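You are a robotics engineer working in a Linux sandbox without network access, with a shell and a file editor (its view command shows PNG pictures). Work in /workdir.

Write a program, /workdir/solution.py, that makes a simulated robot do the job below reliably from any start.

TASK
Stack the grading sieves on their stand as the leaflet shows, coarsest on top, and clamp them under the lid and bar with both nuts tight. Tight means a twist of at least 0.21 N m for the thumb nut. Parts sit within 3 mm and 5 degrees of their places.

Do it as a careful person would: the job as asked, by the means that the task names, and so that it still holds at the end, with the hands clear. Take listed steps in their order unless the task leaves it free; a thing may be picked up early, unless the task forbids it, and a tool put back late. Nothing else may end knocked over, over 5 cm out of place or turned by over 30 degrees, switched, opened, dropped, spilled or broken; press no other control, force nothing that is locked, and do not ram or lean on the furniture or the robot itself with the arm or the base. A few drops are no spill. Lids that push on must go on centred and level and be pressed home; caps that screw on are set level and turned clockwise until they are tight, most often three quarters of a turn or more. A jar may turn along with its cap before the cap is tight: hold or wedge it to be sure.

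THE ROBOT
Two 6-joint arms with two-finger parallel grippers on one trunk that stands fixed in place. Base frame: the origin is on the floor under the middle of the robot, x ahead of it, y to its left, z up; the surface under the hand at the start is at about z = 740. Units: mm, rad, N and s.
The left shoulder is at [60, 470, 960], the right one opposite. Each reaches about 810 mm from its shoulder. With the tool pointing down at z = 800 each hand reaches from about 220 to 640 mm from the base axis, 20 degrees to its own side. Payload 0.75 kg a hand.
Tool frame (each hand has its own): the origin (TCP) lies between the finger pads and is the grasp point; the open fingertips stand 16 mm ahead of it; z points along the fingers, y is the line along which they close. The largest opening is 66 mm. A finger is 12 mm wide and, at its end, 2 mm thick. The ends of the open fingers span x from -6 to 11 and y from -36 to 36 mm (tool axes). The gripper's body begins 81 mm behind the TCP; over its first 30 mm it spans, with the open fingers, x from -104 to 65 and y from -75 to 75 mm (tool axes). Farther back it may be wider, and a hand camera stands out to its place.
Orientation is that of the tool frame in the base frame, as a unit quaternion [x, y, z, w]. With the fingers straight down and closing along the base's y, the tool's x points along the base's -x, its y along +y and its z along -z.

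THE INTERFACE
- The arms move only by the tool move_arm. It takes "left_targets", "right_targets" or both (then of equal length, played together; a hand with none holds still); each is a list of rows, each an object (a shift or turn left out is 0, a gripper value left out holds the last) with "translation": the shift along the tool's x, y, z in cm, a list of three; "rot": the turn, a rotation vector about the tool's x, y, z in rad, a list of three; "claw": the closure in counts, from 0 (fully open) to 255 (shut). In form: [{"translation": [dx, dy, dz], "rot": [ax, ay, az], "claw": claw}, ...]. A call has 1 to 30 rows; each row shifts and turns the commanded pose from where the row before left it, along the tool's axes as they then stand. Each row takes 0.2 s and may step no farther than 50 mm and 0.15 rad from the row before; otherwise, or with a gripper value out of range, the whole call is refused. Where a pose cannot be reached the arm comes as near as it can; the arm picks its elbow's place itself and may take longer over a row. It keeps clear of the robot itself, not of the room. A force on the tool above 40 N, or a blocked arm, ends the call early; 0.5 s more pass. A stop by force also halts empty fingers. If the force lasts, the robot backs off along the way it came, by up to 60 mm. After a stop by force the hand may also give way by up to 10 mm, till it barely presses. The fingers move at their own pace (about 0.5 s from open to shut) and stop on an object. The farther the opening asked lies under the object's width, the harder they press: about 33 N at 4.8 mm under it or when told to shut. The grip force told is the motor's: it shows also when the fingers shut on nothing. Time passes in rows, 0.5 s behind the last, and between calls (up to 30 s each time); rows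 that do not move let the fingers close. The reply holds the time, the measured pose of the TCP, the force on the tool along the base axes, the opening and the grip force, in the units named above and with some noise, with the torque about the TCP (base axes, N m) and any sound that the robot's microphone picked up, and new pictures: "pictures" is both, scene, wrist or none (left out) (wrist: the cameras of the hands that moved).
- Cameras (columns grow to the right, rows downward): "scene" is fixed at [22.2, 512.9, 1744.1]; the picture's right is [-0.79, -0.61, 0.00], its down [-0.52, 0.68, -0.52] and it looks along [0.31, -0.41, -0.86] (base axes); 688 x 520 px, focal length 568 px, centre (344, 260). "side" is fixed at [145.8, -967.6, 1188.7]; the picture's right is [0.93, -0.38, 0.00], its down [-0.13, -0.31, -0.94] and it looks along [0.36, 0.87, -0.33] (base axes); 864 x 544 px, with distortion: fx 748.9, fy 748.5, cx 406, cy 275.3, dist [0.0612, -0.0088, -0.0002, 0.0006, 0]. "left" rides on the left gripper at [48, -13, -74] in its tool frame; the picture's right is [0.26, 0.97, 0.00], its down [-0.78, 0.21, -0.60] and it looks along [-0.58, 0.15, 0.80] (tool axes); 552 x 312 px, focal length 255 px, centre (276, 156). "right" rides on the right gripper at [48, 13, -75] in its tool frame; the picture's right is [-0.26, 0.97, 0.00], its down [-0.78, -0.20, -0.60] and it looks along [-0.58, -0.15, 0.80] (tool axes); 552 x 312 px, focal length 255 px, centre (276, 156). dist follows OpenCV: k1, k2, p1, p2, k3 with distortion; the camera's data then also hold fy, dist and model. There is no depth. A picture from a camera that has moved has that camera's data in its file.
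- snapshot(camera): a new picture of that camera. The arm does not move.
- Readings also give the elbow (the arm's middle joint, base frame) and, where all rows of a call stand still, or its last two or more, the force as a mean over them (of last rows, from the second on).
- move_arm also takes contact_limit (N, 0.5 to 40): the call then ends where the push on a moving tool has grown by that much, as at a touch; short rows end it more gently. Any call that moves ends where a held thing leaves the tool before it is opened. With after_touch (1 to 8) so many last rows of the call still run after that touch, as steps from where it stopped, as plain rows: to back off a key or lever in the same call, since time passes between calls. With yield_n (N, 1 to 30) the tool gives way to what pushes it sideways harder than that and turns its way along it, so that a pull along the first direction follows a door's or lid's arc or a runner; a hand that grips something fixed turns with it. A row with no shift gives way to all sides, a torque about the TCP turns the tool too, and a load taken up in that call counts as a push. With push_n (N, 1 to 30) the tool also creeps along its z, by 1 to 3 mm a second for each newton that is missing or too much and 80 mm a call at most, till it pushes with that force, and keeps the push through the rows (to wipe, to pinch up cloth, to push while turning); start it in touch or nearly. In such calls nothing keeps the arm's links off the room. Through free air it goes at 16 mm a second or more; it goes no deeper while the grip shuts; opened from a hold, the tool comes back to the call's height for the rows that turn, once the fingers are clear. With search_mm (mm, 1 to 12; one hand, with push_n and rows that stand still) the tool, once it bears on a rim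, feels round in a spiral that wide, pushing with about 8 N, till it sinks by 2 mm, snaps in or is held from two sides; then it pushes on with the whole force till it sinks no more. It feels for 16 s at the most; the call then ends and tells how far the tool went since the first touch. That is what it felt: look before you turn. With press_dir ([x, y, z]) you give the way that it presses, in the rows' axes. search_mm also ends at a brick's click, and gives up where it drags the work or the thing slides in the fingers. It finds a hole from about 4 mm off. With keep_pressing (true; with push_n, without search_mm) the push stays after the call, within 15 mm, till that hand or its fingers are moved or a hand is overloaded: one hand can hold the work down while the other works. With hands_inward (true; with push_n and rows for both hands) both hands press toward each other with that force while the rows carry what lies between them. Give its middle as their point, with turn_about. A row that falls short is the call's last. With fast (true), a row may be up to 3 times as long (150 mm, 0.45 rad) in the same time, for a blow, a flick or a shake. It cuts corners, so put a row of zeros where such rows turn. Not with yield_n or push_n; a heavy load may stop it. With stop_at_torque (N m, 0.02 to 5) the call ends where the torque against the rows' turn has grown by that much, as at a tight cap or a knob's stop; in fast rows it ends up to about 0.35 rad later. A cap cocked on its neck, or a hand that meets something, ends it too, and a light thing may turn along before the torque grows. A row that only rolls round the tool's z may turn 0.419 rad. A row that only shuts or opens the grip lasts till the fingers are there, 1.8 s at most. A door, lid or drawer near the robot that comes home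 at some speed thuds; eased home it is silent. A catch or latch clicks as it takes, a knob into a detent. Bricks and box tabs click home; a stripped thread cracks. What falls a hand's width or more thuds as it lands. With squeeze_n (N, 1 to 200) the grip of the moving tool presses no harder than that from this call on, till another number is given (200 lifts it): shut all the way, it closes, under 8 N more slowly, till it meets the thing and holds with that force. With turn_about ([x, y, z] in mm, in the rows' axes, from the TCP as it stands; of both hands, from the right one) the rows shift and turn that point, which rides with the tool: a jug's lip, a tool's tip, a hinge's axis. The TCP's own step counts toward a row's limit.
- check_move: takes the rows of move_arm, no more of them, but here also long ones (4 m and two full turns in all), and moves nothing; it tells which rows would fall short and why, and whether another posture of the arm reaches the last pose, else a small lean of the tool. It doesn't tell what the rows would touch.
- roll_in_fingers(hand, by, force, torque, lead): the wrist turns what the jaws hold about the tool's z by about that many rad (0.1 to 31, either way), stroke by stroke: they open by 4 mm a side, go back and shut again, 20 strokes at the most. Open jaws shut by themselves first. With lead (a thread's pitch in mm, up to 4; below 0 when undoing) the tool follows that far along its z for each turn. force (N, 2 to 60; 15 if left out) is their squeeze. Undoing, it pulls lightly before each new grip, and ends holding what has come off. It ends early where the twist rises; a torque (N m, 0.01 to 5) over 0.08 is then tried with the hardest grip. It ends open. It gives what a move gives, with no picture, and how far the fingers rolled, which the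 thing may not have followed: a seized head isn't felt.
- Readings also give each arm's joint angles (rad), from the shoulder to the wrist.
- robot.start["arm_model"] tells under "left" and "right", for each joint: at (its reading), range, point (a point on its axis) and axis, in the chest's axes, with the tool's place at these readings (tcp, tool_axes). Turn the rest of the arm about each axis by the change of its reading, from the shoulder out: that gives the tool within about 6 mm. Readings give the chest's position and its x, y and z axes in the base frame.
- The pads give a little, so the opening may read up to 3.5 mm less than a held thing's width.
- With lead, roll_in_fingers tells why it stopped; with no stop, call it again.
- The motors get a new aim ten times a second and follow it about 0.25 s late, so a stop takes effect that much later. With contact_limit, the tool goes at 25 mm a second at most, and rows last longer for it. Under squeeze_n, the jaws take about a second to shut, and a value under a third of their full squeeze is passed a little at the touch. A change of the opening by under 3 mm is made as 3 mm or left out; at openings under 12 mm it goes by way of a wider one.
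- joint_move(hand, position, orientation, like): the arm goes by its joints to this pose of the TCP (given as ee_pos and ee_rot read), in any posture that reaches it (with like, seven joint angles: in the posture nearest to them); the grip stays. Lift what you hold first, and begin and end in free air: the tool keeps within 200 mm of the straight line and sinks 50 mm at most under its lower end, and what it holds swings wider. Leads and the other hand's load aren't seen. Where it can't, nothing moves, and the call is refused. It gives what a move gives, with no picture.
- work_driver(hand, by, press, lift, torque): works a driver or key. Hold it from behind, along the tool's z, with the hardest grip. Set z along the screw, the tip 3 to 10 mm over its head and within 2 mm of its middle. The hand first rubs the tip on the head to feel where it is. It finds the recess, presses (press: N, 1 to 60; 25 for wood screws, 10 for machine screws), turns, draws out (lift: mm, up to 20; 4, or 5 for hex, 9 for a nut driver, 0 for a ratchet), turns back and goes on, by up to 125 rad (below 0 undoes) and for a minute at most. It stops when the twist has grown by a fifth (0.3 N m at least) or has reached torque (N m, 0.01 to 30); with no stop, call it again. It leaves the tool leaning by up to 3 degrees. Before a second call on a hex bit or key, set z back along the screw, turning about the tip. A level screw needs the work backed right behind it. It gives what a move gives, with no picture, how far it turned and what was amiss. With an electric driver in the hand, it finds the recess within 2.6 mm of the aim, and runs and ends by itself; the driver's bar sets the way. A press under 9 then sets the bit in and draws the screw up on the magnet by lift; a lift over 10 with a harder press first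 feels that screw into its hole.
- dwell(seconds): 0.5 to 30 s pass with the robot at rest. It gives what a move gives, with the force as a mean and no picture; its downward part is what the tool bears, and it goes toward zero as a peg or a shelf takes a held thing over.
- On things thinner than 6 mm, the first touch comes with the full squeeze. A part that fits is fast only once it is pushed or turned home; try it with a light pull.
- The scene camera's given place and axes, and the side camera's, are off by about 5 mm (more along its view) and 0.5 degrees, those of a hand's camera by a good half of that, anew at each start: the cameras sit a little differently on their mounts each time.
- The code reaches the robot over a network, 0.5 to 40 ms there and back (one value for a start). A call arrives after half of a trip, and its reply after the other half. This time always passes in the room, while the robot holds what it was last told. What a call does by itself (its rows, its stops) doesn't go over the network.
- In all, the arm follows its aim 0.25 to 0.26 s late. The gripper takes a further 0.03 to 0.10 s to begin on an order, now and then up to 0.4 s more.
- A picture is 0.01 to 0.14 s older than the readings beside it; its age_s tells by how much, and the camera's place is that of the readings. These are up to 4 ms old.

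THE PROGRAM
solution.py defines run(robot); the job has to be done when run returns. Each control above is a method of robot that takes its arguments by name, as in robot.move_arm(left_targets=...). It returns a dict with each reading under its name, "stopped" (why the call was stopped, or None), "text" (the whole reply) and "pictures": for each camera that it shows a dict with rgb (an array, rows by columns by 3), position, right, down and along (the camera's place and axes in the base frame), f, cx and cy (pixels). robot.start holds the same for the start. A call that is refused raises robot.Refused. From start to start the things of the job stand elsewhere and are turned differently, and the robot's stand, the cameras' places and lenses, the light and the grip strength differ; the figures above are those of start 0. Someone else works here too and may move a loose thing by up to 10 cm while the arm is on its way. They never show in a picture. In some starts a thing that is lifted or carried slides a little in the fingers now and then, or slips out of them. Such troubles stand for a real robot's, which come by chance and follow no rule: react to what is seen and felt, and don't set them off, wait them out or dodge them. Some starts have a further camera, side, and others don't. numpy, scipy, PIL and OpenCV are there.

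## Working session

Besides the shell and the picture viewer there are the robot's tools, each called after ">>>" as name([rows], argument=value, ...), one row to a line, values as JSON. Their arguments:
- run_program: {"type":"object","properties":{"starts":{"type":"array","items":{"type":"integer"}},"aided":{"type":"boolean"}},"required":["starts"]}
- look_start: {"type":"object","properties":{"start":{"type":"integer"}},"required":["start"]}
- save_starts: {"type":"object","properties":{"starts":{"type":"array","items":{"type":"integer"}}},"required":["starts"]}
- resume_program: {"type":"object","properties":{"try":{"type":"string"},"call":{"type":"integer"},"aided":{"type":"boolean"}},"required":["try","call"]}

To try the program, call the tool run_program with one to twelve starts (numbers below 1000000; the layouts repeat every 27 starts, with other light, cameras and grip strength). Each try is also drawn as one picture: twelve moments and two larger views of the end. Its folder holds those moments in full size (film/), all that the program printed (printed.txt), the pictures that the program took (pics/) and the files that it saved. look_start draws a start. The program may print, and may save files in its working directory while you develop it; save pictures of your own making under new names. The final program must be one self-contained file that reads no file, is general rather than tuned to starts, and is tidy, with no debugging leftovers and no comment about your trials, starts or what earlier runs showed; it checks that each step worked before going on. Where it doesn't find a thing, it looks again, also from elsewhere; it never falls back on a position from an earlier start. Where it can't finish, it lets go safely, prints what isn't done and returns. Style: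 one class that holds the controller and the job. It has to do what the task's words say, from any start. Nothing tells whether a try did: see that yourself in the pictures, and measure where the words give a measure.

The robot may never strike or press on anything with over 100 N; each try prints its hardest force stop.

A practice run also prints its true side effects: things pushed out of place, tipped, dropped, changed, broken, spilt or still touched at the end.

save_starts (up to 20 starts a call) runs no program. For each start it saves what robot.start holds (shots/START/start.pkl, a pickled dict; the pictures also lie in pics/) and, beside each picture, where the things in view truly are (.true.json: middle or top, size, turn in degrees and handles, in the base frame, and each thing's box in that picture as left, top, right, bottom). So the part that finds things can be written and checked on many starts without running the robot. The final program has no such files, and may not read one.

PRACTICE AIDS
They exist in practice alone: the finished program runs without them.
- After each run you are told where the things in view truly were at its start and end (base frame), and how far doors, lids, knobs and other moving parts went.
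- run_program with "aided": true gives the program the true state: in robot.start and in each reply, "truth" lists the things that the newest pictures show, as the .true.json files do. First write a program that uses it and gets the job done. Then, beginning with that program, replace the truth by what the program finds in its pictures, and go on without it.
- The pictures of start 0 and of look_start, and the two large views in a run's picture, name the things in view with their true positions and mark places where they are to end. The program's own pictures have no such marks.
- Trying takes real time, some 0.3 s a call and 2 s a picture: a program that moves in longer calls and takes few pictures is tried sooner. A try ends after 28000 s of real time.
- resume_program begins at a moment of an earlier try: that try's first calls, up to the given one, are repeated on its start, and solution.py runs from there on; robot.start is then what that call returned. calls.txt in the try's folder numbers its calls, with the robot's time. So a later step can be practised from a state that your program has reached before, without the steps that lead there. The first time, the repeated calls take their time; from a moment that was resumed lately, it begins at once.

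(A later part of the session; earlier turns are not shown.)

```bash
cd /workdir; cat src/a_kin.py src/c_motion.py
```

```text
"""Stack the grading sieves on their stand and clamp them under the lid and bar.

Lengths are in mm, angles in rad, and places in the robot's base frame.
"""
from types import SimpleNamespace

import cv2
import numpy as np
from scipy import ndimage
from scipy.spatial.transform import Rotation

UP = np.array([0.0, 0.0, 1.0])
DEG = np.pi / 180

# The arms: six driven joints each, mirrored about the robot's middle.
DRIVEN = [0, 1, 3, 4, 5, 6]
UPPER_ARM = np.array([60.0, 0.0, 300.0])
FOREARM, HAND = 300.0, 199.7
MIDWAY = np.array([0, -0.26, 1.625, 0, 0.185, 0])     # the middle of each joint's range
SWING = np.array([2.9, 1.44, 1.275, 2.9, 1.935, 2.95])  # and how far it turns to either side
PLAY = np.array([2, 14, 8, 4, 3, 4]) / 1000         # how far friction keeps each joint behind its aim
SAG = np.array([0, 21, 4, 1.5, 3, -2]) / 1000       # and how far the arm's weight does
FINE = np.array([1, 0, 0, 1, 1, 1])                 # the joints that follow small moves
CART = (180.0, 600.0, 820.0)                        # how far the robot's own stand reaches ahead, aside and up
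STILL = {'rot': [0, 0, 0]}


def turn(axis, angle):
    """Rotation matrices about x, y or z (axis 0, 1 or 2) for one angle or many."""
    angle = np.asarray(angle, float)
    i, j = (axis + 1) % 3, (axis + 2) % 3
    matrix = np.zeros(angle.shape + (3, 3))
    matrix[..., axis, axis] = 1
    matrix[..., i, i] = matrix[..., j, j] = np.cos(angle)
    matrix[..., j, i] = np.sin(angle)
    matrix[..., i, j] = -np.sin(angle)
    return matrix


def from_vector(vector):
    return Rotation.from_rotvec(vector).as_matrix()


def to_vector(matrix):
    return Rotation.from_matrix(matrix).as_rotvec()


def unit(vector):
    return vector / (np.linalg.norm(vector, axis=-1, keepdims=True) + 1e-12)


def heading(vector):
    return np.arctan2(vector[1], vector[0])


def level(angle):
    """The horizontal unit vector with this heading."""
    return np.array([np.cos(angle), np.sin(angle), 0.0])


def wrap(angle, period=2 * np.pi):
    return (angle + period / 2) % period - period / 2


def apart(a, b):
    """Horizontal distance."""
    return np.hypot(a[0] - b[0], a[1] - b[1])


def pointing(yaw, lean=0.0, bank=0.0):
    """Tool axes: fingers down, camera looking along yaw, fingertips swung that way by lean."""
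    return turn(2, yaw) @ turn(1, -lean) @ turn(0, bank) @ np.diag([-1.0, 1.0, -1.0])


def links(arm, joints):
    """TCP, tool axes, and a point on and the direction of each joint's axis."""
    q = np.moveaxis(np.asarray(joints, float), -1, 0)
    frames = [turn(2, arm.sign * q[0])]
    for axis, angle in ((1, q[1]), (1, q[2]), (2, arm.sign * q[3]), (1, q[4]), (2, arm.sign * q[5])):
        frames.append(frames[-1] @ turn(axis, angle))
    elbow = arm.shoulder + frames[1] @ UPPER_ARM
    wrist = elbow + FOREARM * frames[2][..., 2]
    pivots = [arm.shoulder, arm.shoulder, elbow, wrist, wrist, wrist]
    axes = [arm.sign * f[..., 2] if k in (0, 3, 5) else f[..., 1] for k, f in enumerate(frames)]
    return wrist + HAND * frames[5][..., 2], frames[5], pivots, axes


def forward(arm, joints):
    return links(arm, joints)[:2]


def jacobian(arm, joints, point):
    """How a point that rides with the tool shifts and turns with each joint."""
    _, _, pivots, axes = links(arm, joints)
    axes = np.array(axes)
    return np.hstack([np.cross(axes, point - np.array(pivots)), axes]).T


def inverse(arm, place, axes):
    """The elbow-up joint angles for a tool pose, or None where it is out of reach."""
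    wrist = place - HAND * axes[:, 2] - arm.shoulder
    upper, crank = np.linalg.norm(UPPER_ARM), np.arctan2(UPPER_ARM[0], UPPER_ARM[2])
    cosine = (wrist @ wrist - upper ** 2 - FOREARM ** 2) / (2 * upper * FOREARM)
    if abs(cosine) >= 1:
        return None
    bend, waist = np.arccos(cosine), heading(wrist)
    lift = np.arctan2(np.hypot(*wrist[:2]), wrist[2]) - np.arctan2(FOREARM * np.sin(bend), upper + FOREARM * cosine)
    rest = (turn(2, waist) @ turn(1, lift + bend)).T @ axes
    roll = wrap(np.arctan2(rest[1, 2], rest[0, 2]), np.pi)
    rest = turn(2, -roll) @ rest
    pitch, spin = np.arctan2(rest[0, 2], rest[2, 2]), np.arctan2(rest[1, 0], rest[1, 1])
    joints = np.array([arm.sign * waist, lift - crank, bend + crank, arm.sign * roll, pitch, arm.sign * spin])
    return joints if (abs(joints - MIDWAY) < SWING).all() else None


def camera_pose(picture):
    u, _, v = np.linalg.svd(np.array([picture['right'], picture['down'], picture['along']]).T)
    return np.array(picture['position'], float), u @ v


def upright(direction):
    """The least turn that makes this direction point straight up."""
    axis = np.cross(direction, UP)
    return from_vector(unit(axis) * np.arctan2(np.linalg.norm(axis), direction[2]))


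def tilt(axes):
    return np.arccos(np.clip(axes[2, 2], -1, 1))


class SieveStacker:
    """Sees the table, moves the arms and does the job. A step that fails raises RuntimeError."""

    def __init__(self, robot):
        self.robot, self.now = robot, robot.start
        self.arms = [self.new_arm('left', -1), self.new_arm('right', 1)]
        self.stand = self.new_part('stand', 'stand')
        self.layers = [self.new_part('pan', 'pan')] + [self.new_part('sieve', name) for name in SIEVES]
        self.layers += [self.new_part('lid', 'lid'), self.new_part('bar', 'bar')]
        self.nuts = [self.new_part('nut', name) for name in ('first nut', 'second nut')]
        self.parts = self.layers + self.nuts
        self.held = None            # the part in a hand and its pose in that tool's frame
        self.active = self.arms[0]  # the arm whose turn it is
        self.observer = None        # the arm whose camera last measured the stack
        self.room = None            # the table, the boards and what stands on them
        self.gains, self.sightings = {}, []

    def new_arm(self, name, sign):
        arm = SimpleNamespace(name=name, sign=sign, shoulder=np.array([60.0, -470.0 * sign, 960.0]),
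                              error=np.zeros(12), sense=np.zeros(6), offset=None, parked=False, unsure=True)
        arm.aim, arm.sent = self.reading(arm), self.read_pose(arm)
        tcp, tool = forward(arm, arm.aim)
        eye, axes = camera_pose(self.now['pictures'][name])
        arm.mount = tool.T @ (eye - tcp), tool.T @ axes
        return arm

    @staticmethod
    def new_part(kind, name):
        return SimpleNamespace(kind=kind, name=name, place=None, axes=np.eye(3), mark=None,
                               lost=False, relays=0, seated=False, side=0, tight=False)

    # ----- readings -----

    def reading(self, arm):
        return np.array(self.now[arm.name + '_joint angles'])[DRIVEN]

    def read_pose(self, arm):
        return np.array(self.now[arm.name + '_ee_pos']), Rotation.from_quat(self.now[arm.name + '_ee_rot']).as_matrix()

    def opening(self, arm):
        return self.now[arm.name + '_width']

    def joints(self, arm):
        """The joint angles with their zero errors taken out."""
        return self.reading(arm) + arm.error[:6]

    def pose(self, arm):
        return forward(arm, self.joints(arm))

    # ----- moving -----

    def send(self, arm, rows, **options):
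        """Play rows on one arm; False if they were cut short."""
        for first in range(0, len(rows), 30):
            self.now = self.robot.move_arm(**{arm.name + '_targets': rows[first:first + 30]}, **options)
            if self.now['stopped'] or 'out of reach' in self.now['text']:
                arm.aim, arm.sent, arm.sense, arm.unsure = self.reading(arm), self.read_pose(arm), np.zeros(6), True
                if self.held and 'left the tool' in (self.now['stopped'] or ''):
                    self.lose()
                return False
        return True

    def resume(self, arm):
        """Make the robot's commanded pose the one that the rows are reckoned from, if that is in doubt."""
        if arm.unsure:
            arm.unsure = False
            self.now = self.robot.joint_move(hand=arm.name, position=list(arm.sent[0]), like=list(np.insert(arm.aim, 2, 0)),
                                             orientation=list(Rotation.from_matrix(arm.sent[1]).as_quat()))

    def drive(self, arm, aims, step=40.0, **options):
        """Command a run of joint angles, as rows no longer than step."""
        rows = []
        for aim in aims:
            places, axes = forward(arm, np.linspace(arm.aim, aim, 13))
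            shift = np.linalg.norm(np.diff(places, axis=0), axis=1).max()
            swing = np.linalg.norm(to_vector(axes[:-1].transpose(0, 2, 1) @ axes[1:]), axis=1).max()
            count = int(12 * max(shift / step, swing / 0.135)) + 1
            for place, tool in zip(*forward(arm, np.linspace(arm.aim, aim, count + 1)[1:])):
                rows.append({'translation': list(arm.sent[1].T @ (place - arm.sent[0]) / 10),
                             'rot': list(to_vector(arm.sent[1].T @ tool))})
                arm.sent = place, tool
            arm.aim = aim
        return self.send(arm, rows, **options)

    @staticmethod
    def load(arm, joints):
        """How much each joint's sag and friction grow with the arm's reach."""
        return np.array([1, apart(links(arm, joints)[2][3], arm.shoulder) / 500, 1, 1, 1, 1])

    def move(self, arm, path, step=40.0, **options):
        """Go through true joint angles, aiming each joint ahead by its sag and friction."""
        aims, last = [], self.joints(arm)
        for joints in path:
            if joints is None:
                raise RuntimeError(f'the {arm.name} arm cannot reach that far')
            sense = np.where(abs(joints - last) > 0.003, np.sign(joints - last), arm.sense)
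            if (sense != arm.sense).any():
                aims.append(last - arm.error[:6] + (sense * PLAY - SAG) * self.load(arm, last))
            aims.append(joints - arm.error[:6] + (sense * PLAY - SAG) * self.load(arm, joints))
            arm.sense, last = sense, joints
        arm.parked = False
        return self.drive(arm, aims, step, **options)

    def slide(self, arm, place, axes, step=15.0, **options):
        """Go to a pose in a straight line."""
        start, tool = self.pose(arm)
        swing = to_vector(axes @ tool.T)
        shares = np.linspace(0, 1, int(np.linalg.norm(place - start) / 30) + 2)[1:]
        path = [inverse(arm, start + share * (place - start), from_vector(share * swing) @ tool) for share in shares]
        return self.move(arm, path, step, **options)

    def nudge(self, arm, change, **options):
        """Turn joints by small angles, taking up the play of those that reverse."""
        sense = np.where(change != 0, np.sign(change), arm.sense)
        play = 0.7 * (sense - arm.sense) * PLAY * self.load(arm, arm.aim)
        arm.sense = sense
        return self.drive(arm, [arm.aim + change + play], 15.0, **options)

    def relax(self, arm):
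        """Aim at where the arm stands, so that it neither pushes nor creeps."""
        aim, arm.sense = self.reading(arm) - SAG * self.load(arm, arm.aim), np.zeros(6)
        if arm.unsure:
            arm.aim, arm.sent = aim, forward(arm, aim)
            self.resume(arm)
        else:
            self.drive(arm, [aim])

    def settle(self, arm, place, axes, across=1.0, height=2.0, point=np.zeros(3), yaw=0.03, tries=6):
        """Bring a point of the tool to its place within these limits, moving as few of the sticky joints as will do."""
        weights = np.array([1 / across, 1 / across, 1 / height, 50, 50, 1.4 / yaw])
        for _ in range(tries):
            tcp, tool = self.pose(arm)
            miss = np.r_[place + axes @ point - tcp - tool @ point, to_vector(axes @ tool.T)] * weights
            if np.hypot(*miss[:2]) < 1 and abs(miss[2]) < 1 and abs(miss[3:]).max() < 1.4:
                return True
            rows = jacobian(arm, self.joints(arm), tcp + tool @ point) * weights[:, None]
            choices = []
            for choice in range(1, 64):
                used = rows * (choice >> np.arange(6) & 1)
                change = np.linalg.solve(used.T @ used + np.eye(6), used.T @ miss)
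                jitter = used * np.array([2, 3, 3, 3, 3, 2]) / 1000
                choices.append((((used @ change - miss) ** 2).sum() + (jitter ** 2).sum(), change))
            change = min(choices, key=lambda choice: choice[0])[1]
            if not self.nudge(arm, change * min(1, 0.06 / max(abs(change).max(), 1e-6))):
                break
        return False

    def fine_moves(self, arm):
        """The joint changes that shift the held part by 1 mm along x, y and z; the level ones by the finer joints alone."""
        rows = jacobian(arm, self.joints(arm), self.held_pose().place)
        fine = np.linalg.pinv(rows * np.c_[[1, 1, 0.3, 30, 30, 150]] * FINE)
        return np.array([fine[:, 0] * FINE, fine[:, 1] * FINE, np.linalg.pinv(rows)[:, 2]])

    def sway(self, arm, shift):
        """Move the held part sideways by a few millimetres at most."""
        self.nudge(arm, unit(shift) * min(np.linalg.norm(shift), 4) @ self.fine_moves(arm))

    def feel(self, arm, width):
        """Press down lightly and let the robot feel round for a hole."""
        self.send(arm, [STILL] * 2, push_n=5, search_mm=width, press_dir=list(-self.pose(arm)[1][2]))
        arm.unsure = True
        self.relax(arm)

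    def roll(self, arm, angle, pace, **options):
        """Turn the tool about its own axis, clockwise as seen from the wrist; False if it was stopped."""
        count, aim = int(abs(angle) / pace) + 1, arm.aim
        arm.aim, arm.sent = aim + [0, 0, 0, 0, 0, arm.sign * angle], (arm.sent[0], arm.sent[1] @ turn(2, angle))
        if self.send(arm, [{'rot': [0, 0, angle / count]}] * count, **options):
            return True
        self.drive(arm, [np.r_[aim[:5], arm.aim[5]]])
        return False

    def set_fingers(self, arm, width):
        """Open the fingers to about this width, or shut them; gives the opening that results."""
        self.send(arm, [{'claw': int(np.clip(255 * (1 - width / 66), 0, 255))}, STILL])
        return self.opening(arm)

    def look(self, arm):
        self.send(arm, [STILL], pictures='wrist')
        return self.develop(self.now, arm.name)

    def overlook(self):
        return self.develop(self.robot.snapshot(camera='scene'), 'scene')

    @staticmethod
    def posture(arm, bearing, reach, height, yaw=0, lean=0, bank=0):
        """Joint angles for a pose told from the shoulder, its angles in degrees toward the robot's middle."""
        place = arm.shoulder * [1, 1, 0] + reach * level(arm.sign * bearing * DEG) + height * UP
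        return inverse(arm, place, pointing(arm.sign * (bearing + yaw) * DEG, lean * DEG, arm.sign * bank * DEG))

    def park(self, arm):
        if not arm.parked:
            self.travel(arm, self.posture(arm, 15, 250, 1040))
            arm.parked = arm.unsure = True

    def take_turn(self, arm):
        """Get the other arm out of this one's way."""
        for other in self.arms:
            if other is not arm:
                self.park(other)
        self.active = arm
```

```bash
cd /workdir; cat fake.py rec.py t30.py t42.py build.py ed.py tr.sh
```

```text
"kinematic dry run of the planner on saved rooms: python fake.py [-v] layouts"
from vt import *
import pickle,sys
VERB='-v' in sys.argv
class Fake(SieveStacker):
    def __init__(s,lay,seed=0):
        s.__dict__.update(pickle.load(open('/workdir/v/room_%d.pkl'%lay,'rb'))); s.log=[]; s.rng=np.random.default_rng(seed); s.worst=99; s.t=0
        for p in s.parts: p.relays=0
        for a in s.arms: a.q=s.posture(a,15,250,1040); a.w=66; a.parked=True
    def reading(s,a): return a.q-a.error[:6]
    def opening(s,a): return a.w
    def resume(s,a): pass
    def move(s,a,path,step=0,**k):
        for q in path:
            if q is None: raise RuntimeError('cannot reach '+' '.join(f.name for f in __import__('traceback').extract_stack()[-5:-1]))
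            if step<=20 and abs(q-a.q).max()>.5: s.log.append('JUMP%.1f:%s'%(abs(q-a.q).max(),'/'.join(f.name for f in __import__('traceback').extract_stack()[-4:-1])))
            s.t+=np.linalg.norm(forward(a,q)[0]-forward(a,a.q)[0])/(5*step or 200); a.q=q
        s.t+=1.5; a.parked=False; return True
    def drive(s,*a,**k): return True
    def settle(s,a,place,axes,*r,**k): s.t+=3; return s.move(a,[inverse(a,place,axes)])
    def sway(s,*a): pass
    def feel(s,a,w): s.move(a,[inverse(a,*s.tool_for(s.seat(s.held.part),s.held_pose().axes))])
    def roll(s,a,angle,pace,**k): s.t+=4; return not (k and pace<0.25)
    def set_fingers(s,a,w,sq=0): s.t+=2; a.w=w or 26; return a.w
    def look(s,a): tcp,tool=s.pose(a); s.t+=1; return SimpleNamespace(tcp=tcp,tool=tool,arm=a)
    def sight(s,view,part,guess,*a,**k): return SimpleNamespace(place=guess.place+s.rng.normal(size=3)*[.4,.4,0],axes=guess.axes,share=.8,match=.8)
    def hunt(s,views,part,*a): return s.sight(None,part,part)
    def centre_camera(s,a,nut): nut.place=nut.place-6*UP
    def pull(s,p):
        SieveStacker.pull(s,p); s.stand.place=s.stand.place+s.rng.normal(size=3)*[5,5,0]; s.stand.axes=s.stand.axes@turn(2,s.rng.normal()*.07); s.log.append('pull'+p.arm.name[0])
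    def draw_stand(s):
        SieveStacker.draw_stand(s); s.log.append('STAND%s/%d(%d)'%(np.int32(s.stand.place[:2]),heading(s.stand.axes[:,0])/DEG,s.overreach(s.stand.place,heading(s.stand.axes[:,0]))+NUT_REACH))
    def take(s,part,plan):
        s.log.append('%s:%s%d/%.0f'%(part.name[:3],plan.arm.name[0],round(plan.lean/DEG),plan.strain)); SieveStacker.take(s,part,plan)
    def set_down(s,place,axes): s.log[-1]+='>%d,%d'%tuple(place[:2]); SieveStacker.set_down(s,place,axes)
if __name__=='__main__':
  import os
  for lay in [int(a) for a in sys.argv[1:] if a!='-v']:
    t=time.process_time(); f=Fake(lay,int(os.environ.get('SEED',0)))
    if VERB: f.carry_on()
    else:
        import io,contextlib; o=io.StringIO()
        with contextlib.redirect_stdout(o): f.work()
        msg=[l for l in o.getvalue().split('\n') if l and 'stacked' not in l]
    print(lay,*[l for l in dict.fromkeys(f.log) if not __import__('re').match(r'...:.[012]*/[012]$',l)],'| %ds cpu%d'%(f.t,time.process_time()-t),*dict.fromkeys(m[:90] for m in msg))
"""development recorder: runs a copy of the job, pickles every call, traces methods, saves checkpoints"""
import pickle, shutil, importlib.util, time, traceback, glob, numpy as np, zlib, os
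np.set_printoptions(suppress=True,precision=1,linewidth=220)
class Recorder:
    def __init__(s,robot,n=0):
        s.robot=robot; s.start=robot.start; s.Refused=robot.Refused; s.f=open('log.pkl','wb'); s.n=n; s.truth=[]; s.note=lambda *a:None; s.dump(('start',{},robot.start))
    def dump(s,x):
        pickle.dump(x,s.f); s.f.flush()
        if isinstance(x[2],dict) and x[2].get('truth'): s.truth=x[2]['truth']
    def __getattr__(s,name):
        def call(**kw):
            s.n+=1
            try: r=getattr(s.robot,name)(**kw)
            except s.Refused as e: s.dump((name,kw,str(e))); s.note('REFUSED',e); raise
            s.dump((name,kw,r))
            if r.get('stopped'): s.note('STOPPED',r['stopped'])
            snd=[l for l in r.get('text','').split('\n') if 'sound' in l.lower() or 'heard' in l.lower()]
            if snd: s.note('SOUND',*snd)
            return r
        return call
def module(path):
    spec=importlib.util.spec_from_file_location('job',path); m=importlib.util.module_from_spec(spec); spec.loader.exec_module(m); return m
HALF=dict(sieve=14.5,pan=14.5,lid=12.5,bar=5,nut=8,stand=114.5,studs=114.5)
def versus(T,part,pose):
    c=pose.place+HALF[part.kind]*pose.axes[:,2]; T=[t for t in T if t['name'].split()[-1]==part.kind.replace('studs','stand')]
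    if not T: return ''
    t=min(T,key=lambda t:np.linalg.norm(t['centre']-c)); return ' err%s T%s/%s'%(c-t['centre'],t.get('tilt'),t.get('yaw'))
def short(x):
    if isinstance(x,np.ndarray): return str(x) if x.shape==(3,) else ''
    if isinstance(x,(float,np.floating)): return '%.2f'%x
    if isinstance(x,(bool,np.bool_,int,str)): return str(x)
    if hasattr(x,'lean'): return 'plan(%s lean %.0f strain %.1f)'%(x.arm.name,np.degrees(x.lean),x.strain)
    return getattr(x,'name','')
TRACE='centre_lid hunt find_stack centre_camera survey find take let_go set_down shift see_stand pull draw_stand nest slip_on feel sway mount tighten stroke recover travel settle check_hold sight set_fingers locate see_support bring grasp set_aside misfit roll'.split()
CHECK='survey shift pull draw_stand mount tighten bring'.split()
T0=time.time()
def instrument(m,job,R):
    out=open('trace.txt','w'); depth=[0]; quiet=[0]
    def note(*a): print('%4d %6.1f'%(R.n,job.now['t']),' '*depth[0],*a,file=out,flush=True)
    R.note=note; m.note=note
    def wrap(name,f):
        def g(self,*a,**k):
            args=' '.join(filter(None,map(short,a)))
            if name not in('sight','settle','set_fingers','travel','locate','check_hold','misfit','roll','stroke',"feel",'hunt') and not quiet[0]: note(name,args)
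            depth[0]+=1; quiet[0]+=name in('survey','locate','hunt'); n0=R.n
            try: r=f(self,*a,**k)
            except Exception as e:
                if not getattr(e,'seen',0): note('!!',name,repr(e)); e.seen=1
                raise
            finally: depth[0]-=1; quiet[0]-=name in('survey','locate','hunt')
            if not quiet[0]:
                if name in('sight','hunt'):
                    if name=='hunt': a=(r.view if r else a[0][0],a[1],a[1])
                    note(name,a[1].name,'NONE' if r is None else '%s d%s t%.1f y%.1f m%.2f s%.2f'%(r.place,r.place-a[2].place,np.degrees(m.tilt(r.axes)),np.degrees(m.heading(r.axes[:,0])),r.match,r.share)+versus(R.truth,a[1],r))
                    pickle.dump((R.n,a[1].name,a[1].kind,a[0].eye,a[0].axes,zlib.compress(a[0].free.tobytes()),(a[2].place,a[2].axes),r and (r.place,r.axes)),open('sights.pkl','ab'))
                elif name=='settle':
                    tcp,tool=self.pose(a[0]); pt=a[5] if len(a)>5 else np.zeros(3); note('settle',r,R.n-n0,'miss',a[1]+a[2]@pt-tcp-tool@pt,np.degrees(m.to_vector(a[2]@tool.T)),'F',np.array(self.now[a[0].name+'_ft_force']))
                elif name=='travel': note('travel',a[0].name,self.pose(a[0])[0],'miss',m.forward(*a[:2])[0]-self.pose(a[0])[0])
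                elif name=='check_hold': note('held',self.held.place,np.degrees(m.to_vector(self.held.axes@np.diag([-1,1,-1.]))),'w',self.opening(self.held.arm))
                elif name=="feel": note("feel",a[1],self.held_pose().place-self.seat(self.held.part),'F',np.array(self.now[a[0].name+'_ft_force']))
                elif name=='centre_camera': note('camera',a[0].error[6:9])
                elif name=='misfit': note('misfit',a[0].name,'%.1f'%r[0],r[1],a[1].place-a[2])
                elif name=='roll' and a[1]>0: note('roll',r,'q%.2f'%self.reading(a[0])[5],'M',self.now[a[0].name+'_moment'],'w',self.opening(a[0]))
                elif name in('set_fingers','locate','stroke'): note(name,args,'->',short(r))
            if name in CHECK:
                pickle.dump({k:v for k,v in vars(self).items() if k not in('robot','now')},open('state_%d.pkl'%R.n,'wb')); note('checkpoint',name,'real %.0f'%(time.time()-T0))
            return r
        return g
    for name in TRACE:
        if hasattr(m.SieveStacker,name): setattr(m.SieveStacker,name,wrap(name,getattr(m.SieveStacker,name)))
def run(robot,do=None,resume=None):
    shutil.copy('/workdir/job.py','job.py'); t=time.time(); c=time.process_time(); m=module('job.py'); R=Recorder(robot,resume[1] if resume else 0)
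    if resume:
        job=m.SieveStacker.__new__(m.SieveStacker); job.__dict__.update(pickle.load(open(folder(resume[0])+'/state_%d.pkl'%resume[1],'rb'))); job.robot,job.now=R,R.start
    else: job=m.SieveStacker(R)
    instrument(m,job,R)
    try: do(job,m) if do else job.work()
    except Exception: print(traceback.format_exc()[-700:])
    print('real %.0f s cpu %.0f s'%(time.time()-t,time.process_time()-c))
def folder(run): return f'/workdir/runs/{run}' if os.path.isdir(f'/workdir/runs/{run}') else sorted(glob.glob(f'/workdir/runs/{run}*'))[-1]
def read(run):
    f=open(folder(run)+'/log.pkl','rb'); L=[]
    while True:
        try: L.append(pickle.load(f))
        except EOFError: return L
"room maps from the first calls of runs; saves post-survey states to v/room_<layout>.pkl"
from vt import *
import pickle,glob
ims=[]
for s in sys.argv[1:]:
    L=rec.read(s); v=V(L[0][2]); W=[]
    for n,kw,r in L[1:]:
        if not isinstance(r,dict): continue
        if 'left_width' in r: v.now=r
        for c in r['pictures']:
            if c!='side': W.append(v.develop(r,c))
        if n=='snapshot' and W[-1].arm is None and len(W)>19: break
    T=list({(t['name'],tuple(t['centre'])):t for n,k,r in L[:45] if isinstance(r,dict) for t in r.get('truth',[])}.values())
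    v.understand([w for w in W if w.arm],[w for w in W if not w.arm][-1:]); lay=int(s.split('start')[1])%27
    print(lay,'front %d'%GRID_X[:,300][v.room.inside[:,300]>0].min(),*[p.name[:3]+('' if error(T,p) and abs(error(T,p)[0]).max()<9 else str(np.round(error(T,p)[0]).astype(int)) if error(T,p) else ' NONE') for p in [v.stand]+v.parts if not(error(T,p) and abs(error(T,p)[0]).max()<9)])
    pickle.dump({k:x for k,x in vars(v).items() if k not in('robot','now','sightings')},open('v/room_%d.pkl'%lay,'wb'))
    ims.append(label(roomimage(v)[::2,::2].copy(),str(lay)))
save('a',grid(ims,5))
"room map and planned pulls at a checkpoint"
from vt import *
import pickle
ims=[]
for s in sys.argv[1:]:
    run,n=s.split(':'); J=SieveStacker.__new__(SieveStacker); J.__dict__.update(pickle.load(open(rec.folder(run)+'/state_%s.pkl'%n,'rb')))
    im=roomimage(J)
    try:
        pulls=J.plan_pulls()
        for p in pulls: print(s,p.arm.name,p.places[0][:2],p.places[-1][:2],np.degrees(p.yaws[-1]),J.overreach(p.places[-1],p.yaws[-1]))
    except Exception as e: print(e)
    ims.append(im)
save('a',grid(ims,2))
import glob
open('/workdir/job.py','w').write(''.join(open(f).read() for f in sorted(glob.glob('/workdir/src/*.py'))))
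def sub(p,*pairs):
    p='/workdir/src/'+p; s=open(p).read()
    for a,b in zip(pairs[::2],pairs[1::2]):
        assert s.count(a)==1,(a,s.count(a)); s=s.replace(a,b)
    open(p,'w').write(s)
def between(p,a,b,new):
    p='/workdir/src/'+p; s=open(p).read(); assert s.count(a)==1,(a,s.count(a)); i=s.index(a); j=s.index(b,i+1) if b else len(s)
    open(p,'w').write(s[:i]+new+s[j:])
#!/bin/bash
# tr.sh run [from [to [exclude-regex]]]
d=/workdir/runs/$1; [ -d $d ] || d=$(ls -d /workdir/runs/$1* | tail -1); f=$d/trace.txt
awk -v a=${2:-0} -v b=${3:-99999} '$1>=a && $1<=b {$2=""; print}' $f | grep -v -E "${4:-checkpoint|set_fingers|travel}" | sed 's/\[ /[/g; s/ \]/]/g' | cut -c1-150
```

```bash
cd /workdir; cat src/b_shapes.py; cat vt.py
```

```text
# Colours as points in the plane of hue and saturation, after white balance.
PAINTS = {
    'table': (-0.165, 0.17), 'board': (0.30, 0.20), 'grey': (0.01, 0.01),
    'purple': (-0.01, -0.48), 'blue': (-0.44, -0.41), 'green': (-0.28, 0.46),
    'yellow': (0.53, 0.58), 'orange': (0.71, 0.31), 'red': (0.80, 0.05),
}
LABELS = list(PAINTS)
TABLE_RGB = np.array([0.735, 1.0, 0.80])
SIEVES = ['purple', 'blue', 'green', 'yellow', 'orange', 'red']     # finest to coarsest

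# The things, each measured from the middle of its foot.
TABLE, BOARD = 740.0, 748.0
RADIUS, BORE, RIM, LEDGE, SKIRT = 49.1, 46.2, 29.0, 9.7, 7.0
PITCH = RIM - SKIRT
BASE, POST, COLLAR, STUD, STUD_RADIUS = np.array([95.0, 65.0, 20.0]), 72.0, 201.0, 229.0, 3.9
BAR, BAR_LIFT = np.array([88.0, 13.0, 10.0]), 7.0
LID_RADIUS, LID_TOP, KNOB_RADIUS, KNOB_TOP = 50.0, 8.0, 13.5, 25.0
NUT_RADIUS, NUT_TOP, NUT_HEAD = 15.0, 16.0, 10.0
MIDDLE = {'sieve': 18.0, 'pan': 18.0, 'lid': 8.0, 'bar': 8.0, 'nut': 10.0, 'stand': 20.0, 'studs': 215.0}
OPENING = {'sieve': 30.0, 'pan': 30.0, 'lid': 52.0, 'bar': 50.0, 'nut': 55.0}    # of the fingers, to take each
GRIPPED = {'sieve': 0.4, 'pan': 0.4, 'lid': 18.0, 'bar': 18.0, 'nut': 20.0}     # the least opening with each between them
STEP = {'pan': 20.0, 'sieve': PITCH, 'lid': PITCH, 'nut': 17.0}   # from its support's foot to each one's
DEPTH = {'pan': 4.0, 'sieve': SKIRT, 'lid': SKIRT, 'bar': 28.0, 'nut': 11.0}        # how far each goes into or over it
NUT_REACH = 548.0       # from a shoulder, with the hand upright over a stud
CAUGHT = {'pan': 3.5, 'sieve': 4.0, 'lid': 3.5, 'bar': 4.0, 'nut': 4.2}          # standing higher than this, it has caught
STROKE, TWIST = 5.6, 0.26       # one turn of the wrist on a nut, and the torque (N m) that ends it
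PIVOT = 61.0            # pulled by one post, the stand turns about a point this far beyond its middle
LEANS = np.array([0, 10, -10, 20, -20, 30, -30, 42, -42, 55]) * DEG
STEEPEST = {'pan': 0.55, 'sieve': 0.55, 'lid': 0.75, 'bar': 0.55, 'nut': 0.2}       # lean of the hand that seats each
# Postures for the first look round: bearing, reach, height, yaw, lean and bank.
SURVEY = [(15, 250, 1040, -30, -10, 0), (12, 420, 1040, -25, -10, 0), (30, 300, 1030, -20, -10, 15),
          (55, 330, 1030, 0, -10, 0), (55, 480, 1030, -80, 0, 15), (45, 480, 1040, 0, -5, -10),
          (35, 520, 1030, -150, 0, 0), (15, 480, 1030, -70, 0, 0), (8, 500, 1030, 90, 0, 0), (10, 330, 1030, 60, -10, -15)]

# The grid of the plan views of the table.
CELL = 3.0
GRID_X, GRID_Y = np.meshgrid(np.arange(150, 1000, CELL), np.arange(-800, 1000, CELL), indexing='ij')


def chroma(rgb):
    red, green, blue = np.moveaxis(rgb, -1, 0)
    return np.stack([red - (green + blue) / 2, 0.866 * (green - blue)], -1) / (rgb.max(-1, keepdims=True) + 2)


def likeness(rgb, test):
    """How much pixels look like the inner side of an edge of this sort."""
    if test in ('dark', 'light', 'shade'):
        return np.log((rgb.mean(-1) if test == 'shade' else rgb.min(-1)) + 10) * (-1 if test == 'dark' else 1)
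    colour = chroma(rgb)
    if test in SIEVES:
        paint = np.array(PAINTS[test])
        along, off = colour @ unit(paint), colour @ unit(paint[::-1] * [1, -1])
        pale = np.clip((along - 2.5 * abs(off)) / 0.2, 0, 1)
        return 0.6 * pale + 0.5 * np.maximum(1 - np.linalg.norm(colour - paint, axis=-1) / 0.5, 0)
    like = np.maximum(1 - np.linalg.norm(colour - PAINTS['grey'], axis=-1) / 0.22, 0)
    return 0.6 * like - np.log(rgb.max(-1) + 10) if test == 'black' else like


def sample(image, pixels):
    """An image's values at any array of (column, row) places."""
    flat = pixels.reshape(-1, 2).astype(np.float32)
    padded = np.resize(flat, (len(flat) // 1000 + 1, 1000, 2))
    values = cv2.remap(image, padded, None, cv2.INTER_LINEAR, borderMode=cv2.BORDER_REPLICATE)
    return values.reshape(-1, *image.shape[2:])[:len(flat)].reshape(pixels.shape[:-1] + image.shape[2:])


def circle(radius, height, middle=(0.0, 0.0), count=72):
    """An outline is an array of [point, tangent, way out of the surface] rows."""
    out = turn(2, np.arange(count) * 2 * np.pi / count)[..., 0]
    return np.stack([radius * out + [*middle, height], np.cross(UP, out), out], 1)


def lobes():
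    """The outline of a thumb nut's top."""
    angles = np.arange(64) * np.pi / 32
    points = (14.75 + 0.65 * np.cos(8 * angles))[:, None] * turn(2, angles)[..., 0] + NUT_TOP * UP
    along = unit(np.roll(points, -1, 0) - np.roll(points, 1, 0))
    return np.stack([points, along, np.cross(along, UP)], 1)


def line(start, end, out, spacing=5):
    start, end = np.array(start, float), np.array(end, float)
    count = max(3, int(np.linalg.norm(end - start) / spacing))
    points = start + np.outer((np.arange(count) + 0.5) / count, end - start)
    return np.stack(np.broadcast_arrays(points, unit(end - start), np.array(out, float)), 1)


def faces(outline, eye):
    return np.einsum('ij,ij->i', outline[:, 2], eye - outline[:, 0]) > 0


def wall(top, drop, eye):
    """The silhouette of an upright wall: its foot where it faces the eye, else its top."""
    outline = top.copy()
    outline[faces(top, eye), 0, 2] -= drop
    return outline


def hollow(top, bottom, eye):
    """The silhouette of the inside of a round wall, less what its near side hides."""
    top, bottom, radius = top * [[1], [1], [-1]], bottom * [[1], [1], [-1]], np.hypot(*top[0, 0, :2])
    outline = np.where(faces(top, eye)[:, None, None], bottom, top)
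    points = outline[:, 0]
    at_rim = points + (eye - points) * ((top[0, 0, 2] - points[:, 2]) / (eye[2] - points[:, 2]))[:, None]
    return outline[np.hypot(*at_rim[:, :2].T) < radius + 0.01]


def rectangle(size, end_spacing=5):
    x, y, z = size
    return np.vstack([line((k * x, -y, z), (k * x, y, z), (k, 0, 0), end_spacing) for k in (1, -1)]
                     + [line((-x, k * y, z), (x, k * y, z), (0, k, 0)) for k in (1, -1)])


def stud(middle, eye):
    """The silhouette of a stud and the collar under it."""
    side = unit(np.cross(UP, eye - [*middle, 0]))
    tip, collar = circle(STUD_RADIUS - 0.9, STUD, middle, 12), circle(8.9, COLLAR, middle, 28)
    flanks = [line(k * STUD_RADIUS * side + [*middle, COLLAR + 7], k * STUD_RADIUS * side + [*middle, STUD - 2], k * side, 2)
              for k in (1, -1)]
    return np.vstack(flanks + [tip[~faces(tip, eye)], wall(collar[abs(collar[:, 2] @ side) > 0.55], 5, eye)])


def outlines(part, eye):
    """The edges that a part shows to an eye in its own frame, each with the test that finds it."""
    if part.kind in ('sieve', 'pan'):
        inside = hollow(circle(BORE, RIM - 0.3), circle(BORE, LEDGE), eye)
        chamfer = circle(BORE, RIM - 1.3) * [[1], [1], [-1]]
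        paint, near = part.name if part.kind == 'sieve' else 'light', inside[:, 0, 2] > LEDGE
        return [(paint, wall(circle(RADIUS, RIM), PITCH - 0.5, eye)), (paint, inside[near]), ('shade', inside[~near]),
                ('shade', chamfer[faces(chamfer, eye)])]
    if part.kind == 'lid':
        return [('light', wall(circle(LID_RADIUS, LID_TOP), 2, eye)),
                ('dark', wall(circle(KNOB_RADIUS, KNOB_TOP, count=36), KNOB_TOP - LID_TOP, eye))]
    if part.kind == 'bar':
        top = rectangle(BAR, 3)
        return [('grey', top[~faces(top, eye)]), ('light', top[faces(top, eye)])] + [
            ('dark', circle(4.2, BAR[2], (x, 0), 10)) for x in (POST, -POST)]
    if part.kind == 'nut':
        return [('black or light', wall(lobes(), NUT_HEAD, eye)), ('dark or light', circle(4.3, NUT_TOP, count=24))]
    if part.kind == 'studs':
        return [('grey or dark', stud((x, 0), eye)) for x in (POST, -POST)]
    top = rectangle(BASE - [1, 1, 0])
    return [('grey', top[~faces(top, eye)]),
            ('dark', np.vstack([wall(circle(51.7, BASE[2] + 4), 4, eye), hollow(circle(47.3, BASE[2] + 4), circle(47.3, BASE[2]), eye)]))]


def stencil(kind, yaw):
    """Where a part's own colour lies in a plan view, and where the table shows around it."""
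    reach = {'stand': 150, 'bar': 114, 'nut': 36}.get(kind, 78)
    x, y = np.mgrid[-reach:reach + 1:CELL, -reach:reach + 1:CELL]
    along, across = np.abs(x * np.cos(yaw) + y * np.sin(yaw)), np.abs(y * np.cos(yaw) - x * np.sin(yaw))
    if kind in ('stand', 'bar'):
        size = BASE if kind == 'stand' else BAR
        beyond = np.maximum(along - size[0], across - size[1])
    else:
        beyond = np.hypot(x, y) - (NUT_RADIUS if kind == 'nut' else RADIUS)
    if kind == 'sieve':
        return abs(beyond + 1) < 2.5, (beyond < -25) | (abs(beyond - 22) < 5)
    return beyond < -3, abs(beyond - 13) < 5


def finger(width, side):
    """The corners of one finger in the tool frame."""
    corners = np.array([[-7, 0, 17], [7, 0, 17], [-7, 3, 17], [7, 3, 17], [-24, 0, -58], [24, 0, -58],
                        [-25, 24, -45], [25, 24, -45], [-25, 26, -68], [25, 26, -68]], float)
    return (corners + [0, width / 2, 0]) * [1, side, 1]


def hand_balls(arm, width):
    """Balls (x, y, z, radius) that fill the gripper, the first four of them its fingertips."""
    half = width / 2
    balls = [(0, k * (half + y), z, r) for y, z, r in ((1, 11, 5), (4, -2, 9), (7, -18, 13)) for k in (1, -1)]
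    balls += [(j * x, k * (half + 11), z, 15) for x, z in ((8, -36), (11, -58)) for j in (1, -1) for k in (1, -1)]
    balls += [(x, y, -94, 19) for x in (13, -13) for y in (-60, -30, 0, 30, 60)]
    balls += [(-8, 0, -125, 30), (0, 0, -165, 32), (0, 0, -200, 35), (50, 13 * arm.sign, -85, 16)]
    return np.array(balls + [(-60, 0, -120, 23), (-85, 0, -112, 27), (-103, 0, -105, 25)], float)


def part_balls(part):
    """Balls that fill a part, in its own frame."""
    if part.kind == 'nut':
        return np.array([[0, 0, 12, 15.0]])
    if part.kind == 'bar':
        return np.array([[x, 0, 9, 13] for x in np.linspace(-76, 76, 9)])
    radius = 8 if part.kind == 'lid' else 14
    return np.column_stack([circle(RADIUS - radius, radius, count=16)[:, 0], np.full(16, radius)])


def hull(part):
    """Points that enclose a part, in its own frame."""
    if part.kind == 'bar':
        return np.vstack([rectangle(BAR * [1, 1, k])[:, 0] for k in (0, 1)])
    rings = {'nut': ((8, 0), (NUT_RADIUS, NUT_TOP - NUT_HEAD), (NUT_RADIUS, NUT_TOP)),
             'lid': ((BORE, 0), (LID_RADIUS, LID_TOP), (KNOB_RADIUS, KNOB_TOP))}.get(
        part.kind, ((BORE, 0), (RADIUS, SKIRT), (RADIUS, RIM)))
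    return np.vstack([circle(*ring)[:, 0] for ring in rings])


def lean_cost(lean):
    return 3 * abs(lean) + 20 * max(abs(lean) - 0.55, 0)


def towed(pivot, path, side):
    """The stand's places and yaws as one post is led along a path (or along many) and the pivot trails it."""
    ways = []
    for post in path:
        ways.append(unit(post - pivot))
        pivot = post - (POST + PIVOT) * ways[-1]
    ways = np.array(ways)
    return path - POST * ways, np.arctan2(side * ways[..., 1], side * ways[..., 0])


def prism(place, top, radius, size=(0, 0), yaw=0.0):
    """An upright obstacle: a rectangle of this half size, widened all round by the radius."""
    return [place[0], place[1], top, radius, size[0], size[1], yaw]


def prism_gap(points, prisms):
    """The level distance from each point to each prism, below zero inside."""
    x, y, _, radius, half_x, half_y, yaw = np.asarray(prisms, float).reshape(-1, 7).T
    dx, dy = points[..., :1] - x, points[..., 1:2] - y
    along = abs(dx * np.cos(yaw) + dy * np.sin(yaw)) - half_x
    across = abs(dy * np.cos(yaw) - dx * np.sin(yaw)) - half_y
    return np.hypot(np.maximum(along, 0), np.maximum(across, 0)) + np.minimum(np.maximum(along, across), 0) - radius


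def footprint(part):
    yaw = heading(part.axes[:, 0])
    if part.kind in ('stand', 'bar'):
        size = BASE if part.kind == 'stand' else BAR
        return prism(part.place, part.place[2] + size[2], 0, size, yaw)
    radius, height = (NUT_RADIUS, NUT_TOP) if part.kind == 'nut' else (RADIUS, RIM)
    return prism(part.place, part.place[2] + height + radius * np.sin(tilt(part.axes)), radius + 1)


def at_cells(image, points):
    """A plan view's values under these points."""
    rows = np.clip(np.rint((points[..., 0] - GRID_X[0, 0]) / CELL), 0, image.shape[0] - 1).astype(int)
    columns = np.clip(np.rint((points[..., 1] - GRID_Y[0, 0]) / CELL), 0, image.shape[1] - 1).astype(int)
    return image[rows, columns]


def patches(mask, least_area):
    """A mask's large patches, each as a mask of its own."""
    labels = ndimage.label(ndimage.binary_opening(mask, iterations=4))[0]
    return [labels == index + 1 for index in np.flatnonzero(np.bincount(labels.ravel())[1:] * CELL ** 2 > least_area)]


def bounds(mask):
    """The smallest rectangle round a mask, as a prism."""
    middle, size, angle = cv2.minAreaRect(np.float32([GRID_X[mask], GRID_Y[mask]]).T.copy())
    return prism(middle, 0, 0, np.array(size) / 2 + CELL / 2, angle * DEG)
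"vision test bench"
import rec, tools, time, sys
from tools import save, grid, label, up
exec(open('/workdir/build.py').read()); exec(compile(open('/workdir/job.py').read(),'/workdir/job.py','exec')); np.set_printoptions(suppress=True,precision=1,linewidth=200)
V=lambda start: SieveStacker(SimpleNamespace(start=start))
COL=np.array([[40,90,60],[220,180,130],[128,128,128],[150,60,200],[40,80,230],[0,220,0],[240,220,0],[255,130,0],[230,0,0]],'u1')
def views_of(run):
    L=rec.read(run); v=V(L[0][2]); out=[]
    for n,k,r in L:
        if 'left_width' in r: v.now=r
        for c in r['pictures']:
            if c!='side': w=v.develop(r,c); w.name=c; out.append(w)
    T={(t['name'],tuple(t['centre'])):t for n,k,r in L for t in r.get('truth',[])}
    return v,out,list(T.values())
def overlay(v,view,part,pose,im,k,col=(255,0,255)):
    for t,o in outlines(part,pose.axes.T@(view.eye-pose.place)):
        for u in (v.project(view,o[:,0]@pose.axes.T+pose.place)[0]+.5)*k-.5:
            if abs(u).max()<5000: cv2.circle(im,tuple(int(round(a)) for a in u),0 if k<2 else 1,col,-1)
HALF=dict(sieve=14.5,pan=14.5,lid=12.5,bar=5,nut=8,stand=114.5)
def error(T,part):
    if part.place is None: return None
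    c=part.place+HALF[part.kind]*(part.axes[:,2] if part.kind!='stand' else UP)
    T=[t for t in T if t['name'].split()[-1]==part.kind]
    if not T: return None
    t=min(T,key=lambda t:apart(t['centre'],c)); return c-t['centre'],t
def roomimage(v):
    r=v.room; im=np.zeros(r.inside.shape+(3,),'u1'); im[r.inside>0]=(40,90,60); im[r.on_board>0]=(220,180,130); im[r.taken]//=2; im[...,2]=np.where(r.height>0,(r.height-740).clip(0,255),im[...,2]); im[r.walls<0]=(90,0,0)
    cells=np.dstack([GRID_X,GRID_Y])
    for p in v.things(): im[prism_gap(cells,footprint(p))[...,0]<0]=COL[LABELS.index(p.name)] if p.kind=='sieve' else (255,255,255) if p.kind!='nut' else (255,0,255)
    return im[::-1,::-1]
```

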